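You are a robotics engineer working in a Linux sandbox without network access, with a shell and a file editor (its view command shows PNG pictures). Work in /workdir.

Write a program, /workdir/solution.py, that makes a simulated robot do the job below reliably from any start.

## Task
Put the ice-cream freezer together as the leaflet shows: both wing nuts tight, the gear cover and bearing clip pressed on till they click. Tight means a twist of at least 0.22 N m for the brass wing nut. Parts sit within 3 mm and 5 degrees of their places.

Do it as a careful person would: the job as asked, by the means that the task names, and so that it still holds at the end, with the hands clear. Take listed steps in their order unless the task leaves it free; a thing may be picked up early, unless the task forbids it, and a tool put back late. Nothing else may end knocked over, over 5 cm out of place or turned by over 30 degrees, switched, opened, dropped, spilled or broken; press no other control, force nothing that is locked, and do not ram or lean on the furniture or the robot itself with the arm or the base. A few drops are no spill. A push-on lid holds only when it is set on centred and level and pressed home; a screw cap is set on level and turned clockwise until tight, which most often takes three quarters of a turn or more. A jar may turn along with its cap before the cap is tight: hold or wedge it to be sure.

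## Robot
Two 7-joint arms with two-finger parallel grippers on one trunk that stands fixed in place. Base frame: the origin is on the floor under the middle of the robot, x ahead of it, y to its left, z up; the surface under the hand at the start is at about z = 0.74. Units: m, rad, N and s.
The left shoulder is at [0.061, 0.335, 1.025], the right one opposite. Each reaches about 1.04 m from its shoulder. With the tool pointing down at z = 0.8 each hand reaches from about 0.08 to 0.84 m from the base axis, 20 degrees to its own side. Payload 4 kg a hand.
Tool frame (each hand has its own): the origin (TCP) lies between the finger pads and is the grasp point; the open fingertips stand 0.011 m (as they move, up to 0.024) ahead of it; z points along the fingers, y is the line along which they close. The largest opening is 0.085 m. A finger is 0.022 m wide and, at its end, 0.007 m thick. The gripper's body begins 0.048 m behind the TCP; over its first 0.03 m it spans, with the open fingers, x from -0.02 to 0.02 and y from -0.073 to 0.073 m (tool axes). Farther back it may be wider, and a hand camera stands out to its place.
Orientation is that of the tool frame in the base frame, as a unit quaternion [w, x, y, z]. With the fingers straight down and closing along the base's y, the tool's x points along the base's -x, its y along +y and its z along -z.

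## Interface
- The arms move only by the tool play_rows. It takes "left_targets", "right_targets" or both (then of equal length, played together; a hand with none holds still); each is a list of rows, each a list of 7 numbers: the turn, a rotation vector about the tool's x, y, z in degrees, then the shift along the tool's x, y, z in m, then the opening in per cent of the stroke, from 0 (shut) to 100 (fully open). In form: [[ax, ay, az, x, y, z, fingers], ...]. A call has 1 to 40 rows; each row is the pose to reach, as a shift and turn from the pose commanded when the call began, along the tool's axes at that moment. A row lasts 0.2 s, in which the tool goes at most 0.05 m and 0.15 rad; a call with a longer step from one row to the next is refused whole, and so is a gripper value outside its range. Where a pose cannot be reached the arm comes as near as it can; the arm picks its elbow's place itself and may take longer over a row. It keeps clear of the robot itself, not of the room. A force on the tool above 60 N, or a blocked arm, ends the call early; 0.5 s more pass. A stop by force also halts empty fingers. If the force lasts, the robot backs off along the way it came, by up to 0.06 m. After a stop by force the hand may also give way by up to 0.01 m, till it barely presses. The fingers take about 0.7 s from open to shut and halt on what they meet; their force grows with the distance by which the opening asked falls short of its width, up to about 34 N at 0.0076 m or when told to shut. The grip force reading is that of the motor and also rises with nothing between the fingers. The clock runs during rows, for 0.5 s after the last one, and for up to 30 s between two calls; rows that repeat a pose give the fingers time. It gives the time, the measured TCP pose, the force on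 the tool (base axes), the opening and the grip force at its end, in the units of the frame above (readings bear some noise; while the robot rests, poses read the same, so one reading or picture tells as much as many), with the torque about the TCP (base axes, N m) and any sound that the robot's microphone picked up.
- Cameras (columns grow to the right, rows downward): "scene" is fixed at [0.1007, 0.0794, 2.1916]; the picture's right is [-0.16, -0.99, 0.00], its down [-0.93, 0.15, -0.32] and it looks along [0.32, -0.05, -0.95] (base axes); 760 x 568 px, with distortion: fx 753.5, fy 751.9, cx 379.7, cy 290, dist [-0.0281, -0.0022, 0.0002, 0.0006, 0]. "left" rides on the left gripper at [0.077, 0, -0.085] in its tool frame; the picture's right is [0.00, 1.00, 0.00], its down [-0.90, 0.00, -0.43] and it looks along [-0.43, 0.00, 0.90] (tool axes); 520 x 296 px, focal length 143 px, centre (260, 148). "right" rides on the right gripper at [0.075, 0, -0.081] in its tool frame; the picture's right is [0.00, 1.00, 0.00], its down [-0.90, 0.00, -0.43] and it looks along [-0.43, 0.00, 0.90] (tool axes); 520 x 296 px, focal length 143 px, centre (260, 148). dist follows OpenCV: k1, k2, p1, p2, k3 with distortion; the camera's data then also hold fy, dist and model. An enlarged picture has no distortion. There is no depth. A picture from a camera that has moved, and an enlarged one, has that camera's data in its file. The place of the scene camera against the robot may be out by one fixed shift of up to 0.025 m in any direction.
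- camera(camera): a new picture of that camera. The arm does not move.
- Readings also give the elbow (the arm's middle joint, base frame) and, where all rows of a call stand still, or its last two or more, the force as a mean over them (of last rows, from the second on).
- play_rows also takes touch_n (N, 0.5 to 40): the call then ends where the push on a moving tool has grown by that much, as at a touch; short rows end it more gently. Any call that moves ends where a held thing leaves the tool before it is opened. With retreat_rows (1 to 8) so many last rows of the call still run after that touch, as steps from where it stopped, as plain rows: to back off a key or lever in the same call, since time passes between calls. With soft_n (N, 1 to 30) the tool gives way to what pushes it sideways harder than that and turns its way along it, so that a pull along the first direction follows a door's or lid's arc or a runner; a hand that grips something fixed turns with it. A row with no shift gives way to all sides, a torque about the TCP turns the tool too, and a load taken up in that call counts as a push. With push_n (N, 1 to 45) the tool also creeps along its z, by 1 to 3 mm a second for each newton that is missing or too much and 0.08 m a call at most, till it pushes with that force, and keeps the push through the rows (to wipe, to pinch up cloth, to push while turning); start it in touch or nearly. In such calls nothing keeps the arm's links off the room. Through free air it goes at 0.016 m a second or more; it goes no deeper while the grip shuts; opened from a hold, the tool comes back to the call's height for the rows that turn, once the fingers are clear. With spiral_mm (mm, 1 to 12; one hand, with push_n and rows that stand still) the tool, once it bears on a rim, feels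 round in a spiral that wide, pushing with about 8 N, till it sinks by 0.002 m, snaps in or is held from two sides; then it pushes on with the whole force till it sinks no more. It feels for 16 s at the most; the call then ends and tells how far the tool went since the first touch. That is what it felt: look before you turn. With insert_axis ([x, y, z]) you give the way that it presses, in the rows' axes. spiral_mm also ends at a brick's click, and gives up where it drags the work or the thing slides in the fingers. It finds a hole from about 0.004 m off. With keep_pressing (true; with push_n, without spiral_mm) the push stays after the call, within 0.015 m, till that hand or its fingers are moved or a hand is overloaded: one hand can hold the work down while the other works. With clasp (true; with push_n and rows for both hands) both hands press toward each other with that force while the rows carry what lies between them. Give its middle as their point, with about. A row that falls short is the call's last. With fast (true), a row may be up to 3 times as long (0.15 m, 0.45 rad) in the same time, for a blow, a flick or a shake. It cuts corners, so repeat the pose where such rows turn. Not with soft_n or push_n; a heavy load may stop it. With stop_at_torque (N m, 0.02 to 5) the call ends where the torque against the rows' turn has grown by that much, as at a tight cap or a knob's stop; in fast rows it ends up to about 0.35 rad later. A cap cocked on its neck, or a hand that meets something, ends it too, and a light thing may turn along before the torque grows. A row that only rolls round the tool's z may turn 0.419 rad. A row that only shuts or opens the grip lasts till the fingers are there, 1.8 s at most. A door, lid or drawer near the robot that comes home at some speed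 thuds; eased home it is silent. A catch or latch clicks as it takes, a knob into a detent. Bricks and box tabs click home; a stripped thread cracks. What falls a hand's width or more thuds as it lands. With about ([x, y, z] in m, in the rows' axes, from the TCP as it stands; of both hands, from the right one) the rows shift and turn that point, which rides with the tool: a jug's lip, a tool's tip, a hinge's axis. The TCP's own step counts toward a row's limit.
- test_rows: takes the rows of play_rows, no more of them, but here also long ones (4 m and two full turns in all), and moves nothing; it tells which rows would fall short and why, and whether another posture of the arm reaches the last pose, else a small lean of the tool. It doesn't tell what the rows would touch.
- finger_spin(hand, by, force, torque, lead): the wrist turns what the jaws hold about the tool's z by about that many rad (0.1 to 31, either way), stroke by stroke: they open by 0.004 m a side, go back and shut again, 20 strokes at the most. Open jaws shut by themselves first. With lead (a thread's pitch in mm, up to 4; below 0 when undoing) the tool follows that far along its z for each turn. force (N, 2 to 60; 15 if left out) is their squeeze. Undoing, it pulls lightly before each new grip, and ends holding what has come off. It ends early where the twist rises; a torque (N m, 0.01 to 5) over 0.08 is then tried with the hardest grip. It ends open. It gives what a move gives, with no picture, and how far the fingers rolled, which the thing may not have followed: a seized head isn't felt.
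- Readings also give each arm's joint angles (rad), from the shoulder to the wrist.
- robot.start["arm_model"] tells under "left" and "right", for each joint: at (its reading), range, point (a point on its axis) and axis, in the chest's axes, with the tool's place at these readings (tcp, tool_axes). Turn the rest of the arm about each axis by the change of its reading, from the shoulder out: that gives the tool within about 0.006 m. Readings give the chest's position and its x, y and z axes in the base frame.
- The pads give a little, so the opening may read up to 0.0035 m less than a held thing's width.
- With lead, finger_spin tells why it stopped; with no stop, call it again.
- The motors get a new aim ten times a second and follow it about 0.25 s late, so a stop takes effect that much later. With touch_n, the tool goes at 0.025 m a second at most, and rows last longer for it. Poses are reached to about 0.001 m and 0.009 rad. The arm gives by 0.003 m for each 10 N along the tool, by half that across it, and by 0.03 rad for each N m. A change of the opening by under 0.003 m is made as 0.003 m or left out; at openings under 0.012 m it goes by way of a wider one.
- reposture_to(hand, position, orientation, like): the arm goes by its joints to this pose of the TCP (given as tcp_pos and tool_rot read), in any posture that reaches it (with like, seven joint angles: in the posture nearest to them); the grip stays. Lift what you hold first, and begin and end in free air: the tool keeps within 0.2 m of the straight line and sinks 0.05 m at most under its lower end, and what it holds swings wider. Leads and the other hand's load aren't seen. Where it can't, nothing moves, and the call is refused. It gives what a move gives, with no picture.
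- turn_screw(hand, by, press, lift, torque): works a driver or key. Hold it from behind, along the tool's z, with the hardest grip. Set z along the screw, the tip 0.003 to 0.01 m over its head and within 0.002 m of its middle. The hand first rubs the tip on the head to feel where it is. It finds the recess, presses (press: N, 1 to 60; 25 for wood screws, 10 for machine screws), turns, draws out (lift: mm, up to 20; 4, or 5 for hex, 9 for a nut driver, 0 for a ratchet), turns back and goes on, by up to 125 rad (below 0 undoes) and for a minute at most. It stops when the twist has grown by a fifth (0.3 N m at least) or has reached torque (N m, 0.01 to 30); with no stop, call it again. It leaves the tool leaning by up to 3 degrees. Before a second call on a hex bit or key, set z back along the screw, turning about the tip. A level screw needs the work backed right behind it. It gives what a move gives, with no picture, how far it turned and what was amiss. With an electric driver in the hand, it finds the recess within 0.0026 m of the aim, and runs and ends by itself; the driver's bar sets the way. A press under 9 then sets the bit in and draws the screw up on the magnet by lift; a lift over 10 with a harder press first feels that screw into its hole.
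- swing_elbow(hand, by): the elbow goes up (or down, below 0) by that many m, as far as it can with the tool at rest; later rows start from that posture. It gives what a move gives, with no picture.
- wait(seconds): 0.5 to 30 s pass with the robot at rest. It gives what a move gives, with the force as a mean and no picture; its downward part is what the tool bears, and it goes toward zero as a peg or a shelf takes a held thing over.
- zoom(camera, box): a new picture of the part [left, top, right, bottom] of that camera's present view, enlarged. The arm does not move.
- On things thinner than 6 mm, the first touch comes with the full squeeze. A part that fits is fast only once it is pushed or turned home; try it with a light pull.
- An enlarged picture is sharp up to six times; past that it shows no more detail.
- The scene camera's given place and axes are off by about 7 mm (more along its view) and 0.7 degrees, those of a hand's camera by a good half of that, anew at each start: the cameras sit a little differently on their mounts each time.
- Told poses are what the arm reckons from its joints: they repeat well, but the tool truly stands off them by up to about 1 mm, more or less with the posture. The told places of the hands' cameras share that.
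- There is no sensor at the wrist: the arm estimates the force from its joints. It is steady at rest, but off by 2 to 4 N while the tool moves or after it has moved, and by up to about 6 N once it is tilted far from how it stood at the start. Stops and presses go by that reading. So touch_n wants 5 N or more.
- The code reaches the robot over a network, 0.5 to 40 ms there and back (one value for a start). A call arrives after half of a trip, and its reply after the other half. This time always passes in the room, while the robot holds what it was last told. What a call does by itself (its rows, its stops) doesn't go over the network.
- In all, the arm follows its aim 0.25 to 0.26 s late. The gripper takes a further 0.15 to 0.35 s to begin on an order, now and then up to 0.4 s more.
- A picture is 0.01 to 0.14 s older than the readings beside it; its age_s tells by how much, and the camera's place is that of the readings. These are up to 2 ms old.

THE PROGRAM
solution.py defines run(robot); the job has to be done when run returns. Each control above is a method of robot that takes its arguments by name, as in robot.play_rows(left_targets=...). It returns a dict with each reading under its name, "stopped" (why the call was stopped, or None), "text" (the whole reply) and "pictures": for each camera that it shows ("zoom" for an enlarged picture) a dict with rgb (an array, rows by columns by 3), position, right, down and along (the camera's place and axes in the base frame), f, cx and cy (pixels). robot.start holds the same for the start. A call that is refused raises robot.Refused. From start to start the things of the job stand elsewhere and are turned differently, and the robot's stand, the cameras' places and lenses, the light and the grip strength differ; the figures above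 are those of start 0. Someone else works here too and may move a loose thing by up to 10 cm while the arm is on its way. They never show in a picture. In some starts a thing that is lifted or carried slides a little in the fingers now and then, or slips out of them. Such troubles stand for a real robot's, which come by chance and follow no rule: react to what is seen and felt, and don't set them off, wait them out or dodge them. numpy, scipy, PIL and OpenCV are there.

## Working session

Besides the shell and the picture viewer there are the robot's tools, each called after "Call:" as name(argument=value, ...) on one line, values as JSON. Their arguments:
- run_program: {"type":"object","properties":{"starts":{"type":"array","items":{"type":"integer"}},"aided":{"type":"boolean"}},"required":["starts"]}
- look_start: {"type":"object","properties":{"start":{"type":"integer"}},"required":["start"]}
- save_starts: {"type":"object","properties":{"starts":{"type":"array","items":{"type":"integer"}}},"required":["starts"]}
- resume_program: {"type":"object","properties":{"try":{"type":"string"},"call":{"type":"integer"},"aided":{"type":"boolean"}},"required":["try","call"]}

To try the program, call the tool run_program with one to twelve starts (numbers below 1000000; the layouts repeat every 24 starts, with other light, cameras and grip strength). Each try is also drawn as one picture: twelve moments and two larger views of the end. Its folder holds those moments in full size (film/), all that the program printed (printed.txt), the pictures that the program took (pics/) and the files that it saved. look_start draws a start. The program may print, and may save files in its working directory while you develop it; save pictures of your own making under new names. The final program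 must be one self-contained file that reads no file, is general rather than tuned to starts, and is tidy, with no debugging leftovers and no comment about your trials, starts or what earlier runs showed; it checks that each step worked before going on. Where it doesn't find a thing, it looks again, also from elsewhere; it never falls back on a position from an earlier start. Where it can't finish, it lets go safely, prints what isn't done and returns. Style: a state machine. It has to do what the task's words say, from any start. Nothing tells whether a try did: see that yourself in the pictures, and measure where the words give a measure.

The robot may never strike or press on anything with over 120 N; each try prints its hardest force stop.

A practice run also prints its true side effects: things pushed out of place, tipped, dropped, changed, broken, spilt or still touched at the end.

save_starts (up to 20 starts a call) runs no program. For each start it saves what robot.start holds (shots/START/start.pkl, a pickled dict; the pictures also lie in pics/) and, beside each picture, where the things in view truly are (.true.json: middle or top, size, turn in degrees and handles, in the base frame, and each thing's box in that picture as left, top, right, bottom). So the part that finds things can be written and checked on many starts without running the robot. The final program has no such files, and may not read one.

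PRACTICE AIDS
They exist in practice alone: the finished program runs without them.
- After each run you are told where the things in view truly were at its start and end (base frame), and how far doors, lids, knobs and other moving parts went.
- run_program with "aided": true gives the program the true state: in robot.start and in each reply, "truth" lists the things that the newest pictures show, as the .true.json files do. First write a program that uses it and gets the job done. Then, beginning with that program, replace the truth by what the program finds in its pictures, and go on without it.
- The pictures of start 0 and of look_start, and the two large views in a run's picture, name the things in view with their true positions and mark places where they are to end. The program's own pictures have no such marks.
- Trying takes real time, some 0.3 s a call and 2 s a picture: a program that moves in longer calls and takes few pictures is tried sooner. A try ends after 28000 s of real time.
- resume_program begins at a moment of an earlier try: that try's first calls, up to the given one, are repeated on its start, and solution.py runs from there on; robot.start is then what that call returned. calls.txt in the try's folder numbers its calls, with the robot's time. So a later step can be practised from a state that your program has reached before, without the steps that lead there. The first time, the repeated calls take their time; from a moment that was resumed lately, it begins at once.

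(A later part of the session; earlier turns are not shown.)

```bash
cd /workdir; grep -v "LOCATE" runs/037_start292/log.txt | awk '/== choose cream/{f=1} /== choose scraper/{f=0} f' | sed -e "s/{'position.*\]} //" -e 's/ J[-0-9,]*//' -e 's/^\[ *\([0-9]*\) *[0-9.]*\] */\1 /' -e "s/{'touch_n': 7.0}/t/" | cut -c1-170
```

```text
48 == choose cream cylinder
48 PLAN left  cream cylinder cost 2.0 (751.8 -7.9 865.1 -30.0 -20.0 -0.0) -> (565.9 30.3 877.1 -31.2 -20.0 -0.0) cpu 0.1
48 == approach cream cylinder
49 l 30r  (751.6 -8.0 904.6 -29.7 -19.7 -0.1) e(-0.2 -0.1 -0.4 0.0 0.3 0.2) F(1 -0 -1) Tz-0.09 w21.6  
50 FIT#19 cream cylinder [22] share 0.76 d(-1.3 -1.0 0.0 0.0 0.0 0.0) (779.5 25.1 740.0 -0.0 0.0 0.0) 
51 l 2r  (751.0 -8.9 898.3 -30.3 -20.0 0.4) e(0.6 -0.0 -0.7 0.3 -0.2 -0.2) F(-0 -1 -0) Tz-0.06 w21.6  
52 FIT#20 cream cylinder [23] share 0.69 d(0.2 -0.0 0.0 0.0 0.0 0.0) (779.6 25.1 740.0 -0.0 0.0 0.0) 
52 == grasp cream cylinder
53 l 6r t (750.3 -9.0 873.5 -30.0 -20.1 -0.3) e(-0.3 -0.1 0.4 -0.3 0.1 -0.1) F(-0 -0 -0) Tz0.03 w21.6  
54 l 3r t (751.0 -8.1 865.0 -29.8 -19.9 0.2) e(0.4 0.8 -0.1 0.2 0.0 0.3) F(0 0 -1) Tz-0.12 w21.6  
55 l 2r  (750.9 -8.6 865.8 -29.7 -19.9 -0.2) e(-0.1 -0.5 0.8 -0.3 0.1 -0.1) F(0 -1 0) Tz0.02 w4.8  
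56 FIT#21 cream cylinder [24] share 0.68 d(-3.3 1.9 -0.0 0.0 0.0 0.0) (776.4 27.0 740.0 -0.0 0.0 0.0) 
56 == lift cream cylinder
57 l 3r  (751.0 -9.0 872.7 -29.7 -19.8 -0.2) e(0.1 -0.4 -0.1 0.0 0.1 -0.0) F(-0 0 -4) Tz-0.04 w4.8  
58 l 5r  (750.4 -8.5 891.0 -29.6 -20.1 -0.2) e(-0.5 0.1 0.2 -0.0 -0.1 0.1) F(1 -1 -5) Tz-0.07 w4.8  
58 == aim cream cylinder
59 l 19r  (512.9 144.0 1075.2 -31.1 -19.9 0.1) e(-0.0 0.4 -0.6 0.2 -0.1 -0.1) F(0 -2 -4) Tz0.07 w4.8  
60 FIT#22 tub [25] share 0.78 d(-0.3 -0.1 0.0 0.0 0.0 -0.0) (595.6 64.1 740.0 -91.2 0.0 0.0) 
60 FIT#23 tub [25] share 0.77 d(0.2 0.1 0.0 0.0 0.0 21.0) (595.6 63.8 740.0 -91.2 0.0 0.0) 
61 l 2r  (528.4 128.5 1060.3 -31.1 -19.8 -0.1) e(0.6 -0.4 -0.5 0.1 0.1 -0.1) F(1 0 -5) Tz-0.12 w4.8  
62 FIT#24 tub [26] share 0.78 d(0.1 -0.3 0.0 0.0 0.0 -0.0) (595.3 63.9 740.0 -91.3 0.0 0.0) 
62 == insert cream cylinder
63 l 11r  (569.0 28.5 908.3 -30.9 -20.0 -0.3) e(-0.0 -0.4 0.5 -0.2 -0.0 0.0) F(-1 0 -4) Tz-0.03 w4.8  
64 FIT#25 cream cylinder [27] share 0.74 d(-0.2 0.2 0.0 0.1 0.1 -0.0) (595.1 63.4 782.4 -1.2 0.1 -0.1) 
64 FIT#26 cream cylinder [27] share 0.72 d(1.0 -4.2 1.3 -1.7 -0.6 -0.1) (596.2 59.0 783.8 -1.3 -0.7 -1.9) 
64 held cream cylinder (0.0 0.0 -0.0 -0.0 0.0 -0.0)  cpu 0.5
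65 l 2r  (569.1 28.4 901.9 -30.9 -20.2 -0.3) e(0.1 -0.5 0.1 -0.2 -0.1 0.0) F(2 1 -4) Tz-0.19 w4.8  
66 l 1r t (568.9 29.0 898.8 -30.9 -20.2 -0.3) e(-0.1 0.1 -0.0 -0.2 -0.1 0.0) F(1 -1 -5) Tz-0.05 w4.8  
67 l 3r t (569.9 29.2 894.1 -30.9 -19.6 -0.2) e(0.9 0.3 0.3 0.2 0.3 0.1) F(-1 -1 -4) Tz0.09 w4.8  
68 l 6r t (568.8 28.8 886.0 -31.1 -19.9 -0.1) e(-0.2 -0.1 0.2 0.1 0.0 -0.1) F(-0 -1 -3) Tz0.10 w4.8  
69 l 2r t (569.0 28.9 881.7 -31.1 -19.8 -0.1) e(-0.0 0.0 -0.1 0.1 0.1 -0.1) F(-1 -0 -3) Tz0.01 w4.8  
70 l 6r t (568.6 28.8 878.0 -31.0 -20.1 -0.1) e(-0.4 -0.1 4.2 0.0 -0.2 0.1) F(-0 -1 -2) Tz0.09 w4.8 stopped in row 6 (left hand): the force on the tool changed by as much
71 l 3r t (569.1 28.9 878.0 -30.8 -20.0 -0.1) e(0.1 0.0 4.2 0.0 -0.1 0.2) F(-2 0 3) Tz0.06 w4.8  
71 SUNK cream cylinder True 0.2 off (0.1 0.0)
71 == release cream cylinder
72 l 2r  (569.7 28.5 877.9 -31.0 -19.9 -0.1) e(0.6 -0.4 -4.3 0.0 0.2 -0.3) F(0 -0 0) Tz0.01 w20.8  
73 l 4r  (569.2 30.0 917.3 -30.9 -20.1 -0.1) e(-0.5 1.5 -0.0 -0.1 -0.2 0.1) F(1 -1 -1) Tz-0.08 w20.8  
73 == check cream cylinder
74 l 4r  (569.1 29.1 960.0 -30.9 -20.1 -0.1) e(-0.1 -0.9 0.0 0.0 -0.0 -0.0) F(0 0 -0) Tz-0.17 w60.0  
76 l 4r  (558.3 84.2 970.7 -31.0 -20.1 -0.2) e(0.4 0.5 0.7 -0.1 0.0 -0.1) F(0 -2 -2) Tz0.13 w60.0  
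78 l 2r  (557.9 83.4 974.1 -30.9 -20.1 -0.1) e(0.1 -0.3 -0.9 0.0 -0.0 -0.0) F(0 -1 -1) Tz-0.12 w60.0  
79 FIT#27 tub [30] share 0.76 d(-0.1 0.1 0.0 0.0 0.0 0.0) (595.4 64.0 740.0 -91.3 0.0 0.0) 
79 FIT#28 tub [30] share 0.76 d(-0.3 -0.1 0.0 0.0 0.0 21.0) (595.4 64.3 740.0 -91.3 0.0 0.0) 
79 FIT#29 cream cylinder [28, 29] share 0.54 d(-0.8 -1.0 0.0 0.0 0.0 -0.0) (594.5 63.0 762.0 -1.3 0.0 0.0) 
79 FIT#30 cream cylinder [28, 29] share 0.62 d(1.6 1.7 0.0 0.0 0.0 -0.0) (596.2 64.7 756.5 -1.3 0.0 0.0) 
79 FIT#31 cream cylinder [28, 29] share 0.84 d(-0.1 -0.4 0.0 0.0 0.0 -0.0) (596.1 64.4 752.0 -1.3 0.0 0.0) 
79 == tick_off cream cylinder
79 == choose dasher
79 PLAN left  dasher cost 0.0 (496.4 268.3 875.9 -28.5 0.0 -0.0) -> (596.1 64.4 891.9 -1.3 0.0 -0.0) cpu 0.0
79 == approach dasher
80 l 9r  (495.3 268.4 938.7 -28.2 -0.1 0.1) e(-1.1 0.1 0.4 0.1 -0.1 0.3) F(-1 -1 -0) Tz0.08 w28.0  
81 FIT#32 dasher [31] share 0.78 d(-1.1 0.7 0.0 0.0 0.0 -0.2) (495.2 267.8 740.0 61.3 0.0 0.0) 
82 l 2r  (495.2 267.7 931.8 -28.7 0.3 -0.3) e(0.0 -0.1 -0.5 -0.1 0.4 0.0) F(-2 1 -0) Tz0.20 w28.0  
83 FIT#33 dasher [32] share 0.79 d(-0.0 -0.0 0.0 0.0 0.0 -0.1) (495.2 267.7 740.0 61.2 0.0 0.0) 
83 == grasp dasher
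84 l 10r t (495.4 267.9 884.0 -28.8 0.0 0.1) e(0.2 0.2 0.1 0.1 -0.0 -0.0) F(0 1 1) Tz0.01 w28.0  
85 l 3r t (495.6 268.0 876.4 -28.8 0.0 0.1) e(0.4 0.3 0.5 0.1 -0.0 -0.0) F(0 0 2) Tz-0.02 w28.0  
86 l 2r  (495.6 268.0 876.4 -28.8 0.0 0.1) e(0.0 -0.0 0.0 -0.0 0.0 -0.0) F(0 0 2) Tz-0.02 w12.0  
87 FIT#34 dasher [33] share 0.77 d(0.4 0.4 -0.0 0.0 -0.0 -0.2) (495.1 268.2 740.0 61.0 0.0 0.0) 
87 == lift dasher
88 l 3r  (495.2 267.6 883.3 -28.8 0.0 0.1) e(-0.4 -0.4 -0.1 0.0 -0.0 -0.0) F(1 0 -1) Tz-0.14 w12.0  
89 l 5r  (495.8 267.7 901.3 -28.8 0.0 0.1) e(0.2 -0.3 -0.1 0.0 -0.0 -0.0) F(1 0 -1) Tz-0.10 w12.0  
89 == aim dasher
90 l 16r  (518.2 49.3 1087.0 -1.1 -0.2 0.2) e(-1.3 0.7 0.6 0.1 -0.3 -0.0) F(-0 -0 -1) Tz-0.13 w12.0  
91 FIT#35 tub [34] share 0.77 d(0.2 0.6 0.0 0.0 0.0 0.0) (596.0 63.8 740.0 -91.3 0.0 0.0) 
91 FIT#36 tub [34] share 0.77 d(0.0 -0.1 0.0 0.0 0.0 21.1) (595.8 63.8 740.0 -91.2 0.0 0.0) 
92 l 2r  (520.8 63.3 1071.8 -1.3 0.2 -0.0) e(0.0 -0.4 0.4 -0.1 0.2 -0.1) F(1 0 -1) Tz-0.01 w12.0  
93 FIT#37 cream cylinder [35] share 0.88 d(-0.1 -0.2 0.0 0.0 0.0 -0.0) (596.4 64.3 752.0 -91.2 0.0 0.0) 
93 == insert dasher
94 l 6r  (596.8 64.4 1032.6 -1.3 -0.2 -0.2) e(-0.2 0.1 0.2 -0.3 -0.3 -0.2) F(-1 1 0) Tz0.09 w12.0  
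95 FIT#38 dasher [36] share 0.76 d(0.1 -0.2 0.3 -0.1 -0.0 0.0) (597.1 63.7 896.5 88.6 0.3 -0.4) 
95 FIT#39 dasher [36] share 0.76 d(0.3 -0.4 0.8 -0.0 -0.1 0.1) (597.2 63.8 897.0 88.7 0.2 -0.3) 
95 held dasher (0.0 -0.0 -0.0 0.0 -0.0 -0.0)  cpu 1.2
96 l 2r  (597.1 64.2 1025.5 -0.8 0.1 0.3) e(0.1 -0.1 -0.9 0.2 0.1 0.3) F(0 -1 -1) Tz0.03 w12.0  
97 l 1r t (597.1 64.3 1023.4 -1.3 0.1 0.3) e(0.1 0.0 -0.0 0.2 0.1 -0.2) F(-0 -0 -2) Tz-0.09 w12.0  
98 l 3r t (597.3 64.4 1019.2 -1.3 -0.1 -0.2) e(0.3 0.1 0.8 -0.3 -0.1 -0.2) F(0 -0 -1) Tz-0.04 w12.0  
99 l 6r t (596.4 64.1 1010.4 -0.8 0.1 0.3) e(-0.6 -0.2 -0.0 0.2 0.1 0.3) F(0 0 0) Tz-0.02 w12.0  
100 l 22r t (597.5 64.4 899.9 -1.4 -0.0 -0.1) e(0.5 0.1 -1.5 -0.2 -0.0 -0.3) F(-1 0 -1) Tz0.11 w12.0  
101 l 2r t (596.8 64.3 897.4 -0.8 0.2 0.2) e(-0.2 0.0 1.0 0.1 0.2 0.3) F(-0 1 -1) Tz-0.04 w12.0  
102 l 7r t (597.0 64.2 892.3 -0.9 -0.1 0.2) e(0.0 -0.1 3.9 0.1 -0.1 0.2) F(-2 3 4) Tz0.09 w12.0  
103 l 1r t (597.0 64.2 892.3 -0.9 -0.1 0.2) e(0.0 0.0 0.0 0.0 -0.0 0.0) F(-2 3 4) Tz0.09 w12.0  
103 SUNK dasher True -0.1 off (0.0 -0.1)
103 == release dasher
104 l 2r  (596.9 64.1 892.2 -0.9 -0.1 0.2) e(-0.1 -0.0 -4.0 -0.1 0.1 -0.2) F(-0 1 -0) Tz0.02 w28.0  
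105 l 6r  (596.4 64.1 954.6 -0.9 -0.1 0.2) e(-0.5 0.0 0.4 0.0 0.0 -0.0) F(-1 -0 0) Tz-0.05 w28.0  
105 == check dasher
106 l 3r  (596.5 64.1 959.5 -0.9 -0.1 0.2) e(0.1 0.0 -0.5 0.0 0.0 0.0) F(-1 -0 -1) Tz-0.08 w60.0  
108 l 4r  (535.7 63.4 970.0 -0.9 -0.2 0.2) e(-0.0 -0.3 -0.0 -0.0 -0.1 -0.0) F(-1 -1 -1) Tz-0.18 w60.0  
110 l 2r  (550.8 63.6 974.7 -0.9 -0.1 0.2) e(0.5 0.4 -0.3 0.0 0.0 -0.0) F(-0 -0 1) Tz-0.13 w60.0  
111 FIT#40 tub [39] share 0.78 d(0.2 -0.2 0.0 0.0 0.0 0.0) (595.7 63.6 740.0 -91.2 0.0 0.0) 
111 FIT#41 tub [39] share 0.79 d(0.1 -0.0 0.0 0.0 0.0 20.9) (595.6 63.5 740.0 -91.3 0.0 0.0) 
111 FIT#42 dasher [37, 38] share 0.65 d(0.6 -1.8 0.0 0.0 0.0 0.5) (598.0 64.7 766.0 89.2 0.0 0.0) 
111 FIT#43 dasher [37, 38] share 0.71 d(0.0 0.3 0.0 0.0 0.0 0.4) (597.7 64.7 760.5 89.1 0.0 0.0) 
111 FIT#44 dasher [37, 38] share 0.77 d(-0.0 0.6 0.0 0.0 0.0 0.5) (597.2 64.7 756.0 89.2 0.0 0.0) 
111 == tick_off dasher
```

```bash
cd /workdir; for s in 288 290 292 294 295 296 301 302 305; do echo "-- $s"; awk '/== choose crown gear/{f=1} /== choose crank/{f=0} f' runs/037_start$s/log.txt | grep "FIT.*\(crown gear\|dasher\)\|SUNK\|held\|SLIDE\|spiral" | tail -9 | sed -e 's/^\[ *\([0-9]*\) *[0-9.]*\] */\1 /' -e 's/FIT#[0-9]* //' -e 's/\[[0-9, ]*\] share//' -e 's/ 0.0 0.0) *$/)/' -e 's/ -0.0//g; s/ 0.0//g' | awk 'NR!=7 && NR!=8' | cut -c1-110; done
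```

```text
-- 288
619 crown gear  0.68 d(-0.1 -0.1) (444.1 57.7 740.0 39.3)
625 dasher  0.81 d(0.7 -0.1 2.0) (649.6 30.5 756.0 73.0)
627 crown gear  0.72 d(0.0 -0.1 -0.1) (650.0 30.0 934.3 73.0 0.2 -0.1) 
627 crown gear  0.72 d(0.1 -0.3 0.3 0.1 0.1 0.1) (650.2 30.0 934.6 73.1 0.3) 
627 held crown gear (0.0)  cpu 0.7
635 SUNK crown gear True -0.2 off (0.3 -0.2)
643 crown gear  0.71 d(-0.2 0.4 0.1) (650.3 30.2 899.0 73.1)
-- 290
613 crown gear  0.78 d(0.2 -0.2) (455.2 -386.8 740.0) 
619 dasher  0.85 d(0.6 -0.9 2.4) (666.6 120.5 756.0 66.2)
621 crown gear  0.75 d(0.0 0.1) (666.3 120.8 934.4 -23.5 0.2) 
621 crown gear  0.76 d(0.1 0.1 0.3 -0.6 -0.1) (666.4 120.8 934.7 -23.5 0.1 -0.6) 
621 held crown gear (0.0)  cpu 0.7
629 SUNK crown gear True -0.1 off (0.2)
637 crown gear  0.74 d(-0.1 -0.2 0.4) (667.0 120.9 899.0 -23.5)
-- 292
661 crown gear  0.77 d(-0.2 -0.2) (500.3 -354.8 740.0 -25.2)
667 dasher  0.87 d(0.5 0.6 1.0) (597.6 57.7 756.0 90.0)
669 crown gear  0.78 d(0.0) (597.6 57.4 933.5 -0.2 0.1 -0.2) 
669 crown gear  0.79 d(0.1 0.1 0.2 -0.1 0.2 0.1) (597.6 57.5 933.7 -0.1 0.3 -0.3) 
669 held crown gear (0.0)  cpu 0.7
677 SUNK crown gear True -0.1 off (0.5 0.1)
685 crown gear  0.79 d(-0.3 -0.2 -0.2) (597.9 58.1 899.0 -0.3)
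-- 294
663 crown gear  0.72 d(0.3) (476.5 -347.4 740.0 -7.1)
669 dasher  0.84 d(-1.0 0.5 -1.2) (623.2 64.1 756.0 -85.4)
671 crown gear  0.74 d(0.1 -0.1 -0.1 -0.1) (623.6 64.4 934.8 94.6 -0.2 0.1) 
671 crown gear  0.75 d(0.2 -0.3 0.5 0.2 -0.4 -0.1) (623.8 64.6 935.3 94.5 -0.6 0.4) 
671 held crown gear (-0.0)  cpu 0.7
679 SUNK crown gear True -0.1 off (0.1 0.8)
687 crown gear  0.74 d(-0.3 0.4 1.4) (623.7 65.4 899.0 96.0)
-- 295
654 crown gear  0.69 d(0.4 0.6) (471.1 31.7 740.0 -35.3)
660 dasher  0.84 d(0.5 1.7 -5.7) (658.3 102.8 756.0 55.4)
662 crown gear  0.75 d(0.0) (658.1 102.9 934.2 -34.7 0.3 -0.1) 
662 crown gear  0.75 d(0.1 0.2 -0.1) (658.1 102.9 934.2 -34.7 0.2 0.2) 
662 held crown gear (0.0)  cpu 0.8
670 SUNK crown gear True -0.2 off (0.2 -0.4)
678 crown gear  0.73 d(-1.1 0.1 0.6) (658.6 102.1 899.0 -34.2)
-- 296
662 crown gear  0.70 d(-0.0 0.3) (450.5 -185.5 740.0 7.9)
668 dasher  0.85 d(0.5 -0.4 1.3) (601.5 -70.7 756.0 -90.3)
670 crown gear  0.73 d(0.1 -0.1 -0.1) (601.8 -70.6 933.5 -0.5 0.2 0.1) 
670 crown gear  0.74 d(-0.1 0.2 -0.4 0.3 -0.3 -0.1) (601.6 -70.4 933.2 -0.6 0.5) 
670 held crown gear (0.0)  cpu 0.7
678 SUNK crown gear True 0.5 off (0.3 0.3)
686 crown gear  0.71 d(-0.2 0.1 1.9) (602.2 -70.3 899.0 1.5)
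-- 301
622 crown gear  0.81 d(-0.2) (623.9 -151.7 740.0 -39.8) 
628 dasher  0.85 d(-0.2 -0.3 -1.6) (652.5 79.5 756.0 87.7)
630 crown gear  0.83 d(0.1) (653.5 80.3 934.2 -1.9 0.3 0.2) 
630 crown gear  0.83 d(0.1 0.1 1.0 0.1 1.3) (653.6 80.4 935.2 -1.9 1.6 0.3) 
630 held crown gear (0.0)  cpu 0.7
638 SUNK crown gear True -0.1 off (0.4 0.2)
646 crown gear  0.81 d(-0.4 0.1 0.2) (653.2 79.8 899.0 -2.1)
-- 302
668 crown gear  0.79 d(-0.2 0.2) (455.6 -142.3 740.0 19.1)
674 dasher  0.87 d(0.3 1.3 1.3) (634.1 -44.8 756.0 102.7)
676 crown gear  0.80 d(0.3 -0.1 -0.7 -0.2) (635.3 -44.1 934.0 12.5 0.2) 
676 crown gear  0.81 d(0.4 -0.2 -0.8 -0.1 -0.2 0.6) (635.4 -44.1 933.9 13.0 0.2) 
676 held crown gear (-0.0)  cpu 0.8
684 SUNK crown gear True 1.4 off (-0.2 -0.2)
692 crown gear  0.81 d(-0.3 0.3 3.6) (634.8 -44.9 899.0 16.5)
-- 305
677 crown gear  0.71 d(0.1) (488.9 28.7 740.0 20.8)
683 dasher  0.84 d(-0.3 0.4 -2.3) (637.9 71.7 756.0 90.1)
685 crown gear  0.73 d(-0.1 -0.1 -0.1 0.1) (638.4 71.1 933.5 90.1 0.2 -0.3) 
685 crown gear  0.74 d(-0.2 -0.3 0.4 -0.2 0.2 -0.1) (638.6 70.9 933.9 90.1 0.3 -0.4) 
685 held crown gear (0.0)  cpu 0.8
694 SUNK crown gear True off (0.1 0.4)
702 crown gear  0.75 d(0.4 0.5 -1.2) (638.2 72.0 899.0 88.8)
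```

```bash
cd /workdir; cmp solution.py /tmp/solution_038.py && echo same_as_tested; cmp solution.py runs/038_start335/solution.py && echo same_as_run; python3 -m py_compile solution.py && echo compiles; wc -l solution.py; grep -nE "open\(|pickle|np\.load|imread|truth" solution.py | head; ls -d runs/038_*
```

```text
same_as_tested
same_as_run
compiles
2007 solution.py
runs/038_start313
runs/038_start315
runs/038_start322
runs/038_start323
runs/038_start324
runs/038_start328
runs/038_start330
runs/038_start331
runs/038_start332
runs/038_start333
runs/038_start334
runs/038_start335
```

```bash
cd /workdir; for d in runs/038_*; do echo "== $d"; cat $d/printed.txt | tail -n 12; done
```

```text
== runs/038_start313
The freezer is put together.
== runs/038_start315
The freezer is put together.
== runs/038_start322
The freezer is put together.
== runs/038_start323
The freezer is put together.
== runs/038_start324
Trouble: the spacer is not where it was
Trouble: the spacer has slipped out of the fingers
The freezer is put together.
== runs/038_start328
The freezer is put together.
== runs/038_start330
Trouble: the gear frame has slipped out of the fingers
The freezer is put together.
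== runs/038_start331
Trouble: the scraper has slipped out of the fingers
Trouble: the gear cover has slipped out of the fingers
The freezer is put together.
== runs/038_start332
The freezer is put together.
== runs/038_start333
The freezer is put together.
== runs/038_start334
The freezer is put together.
== runs/038_start335
The freezer is put together.
```

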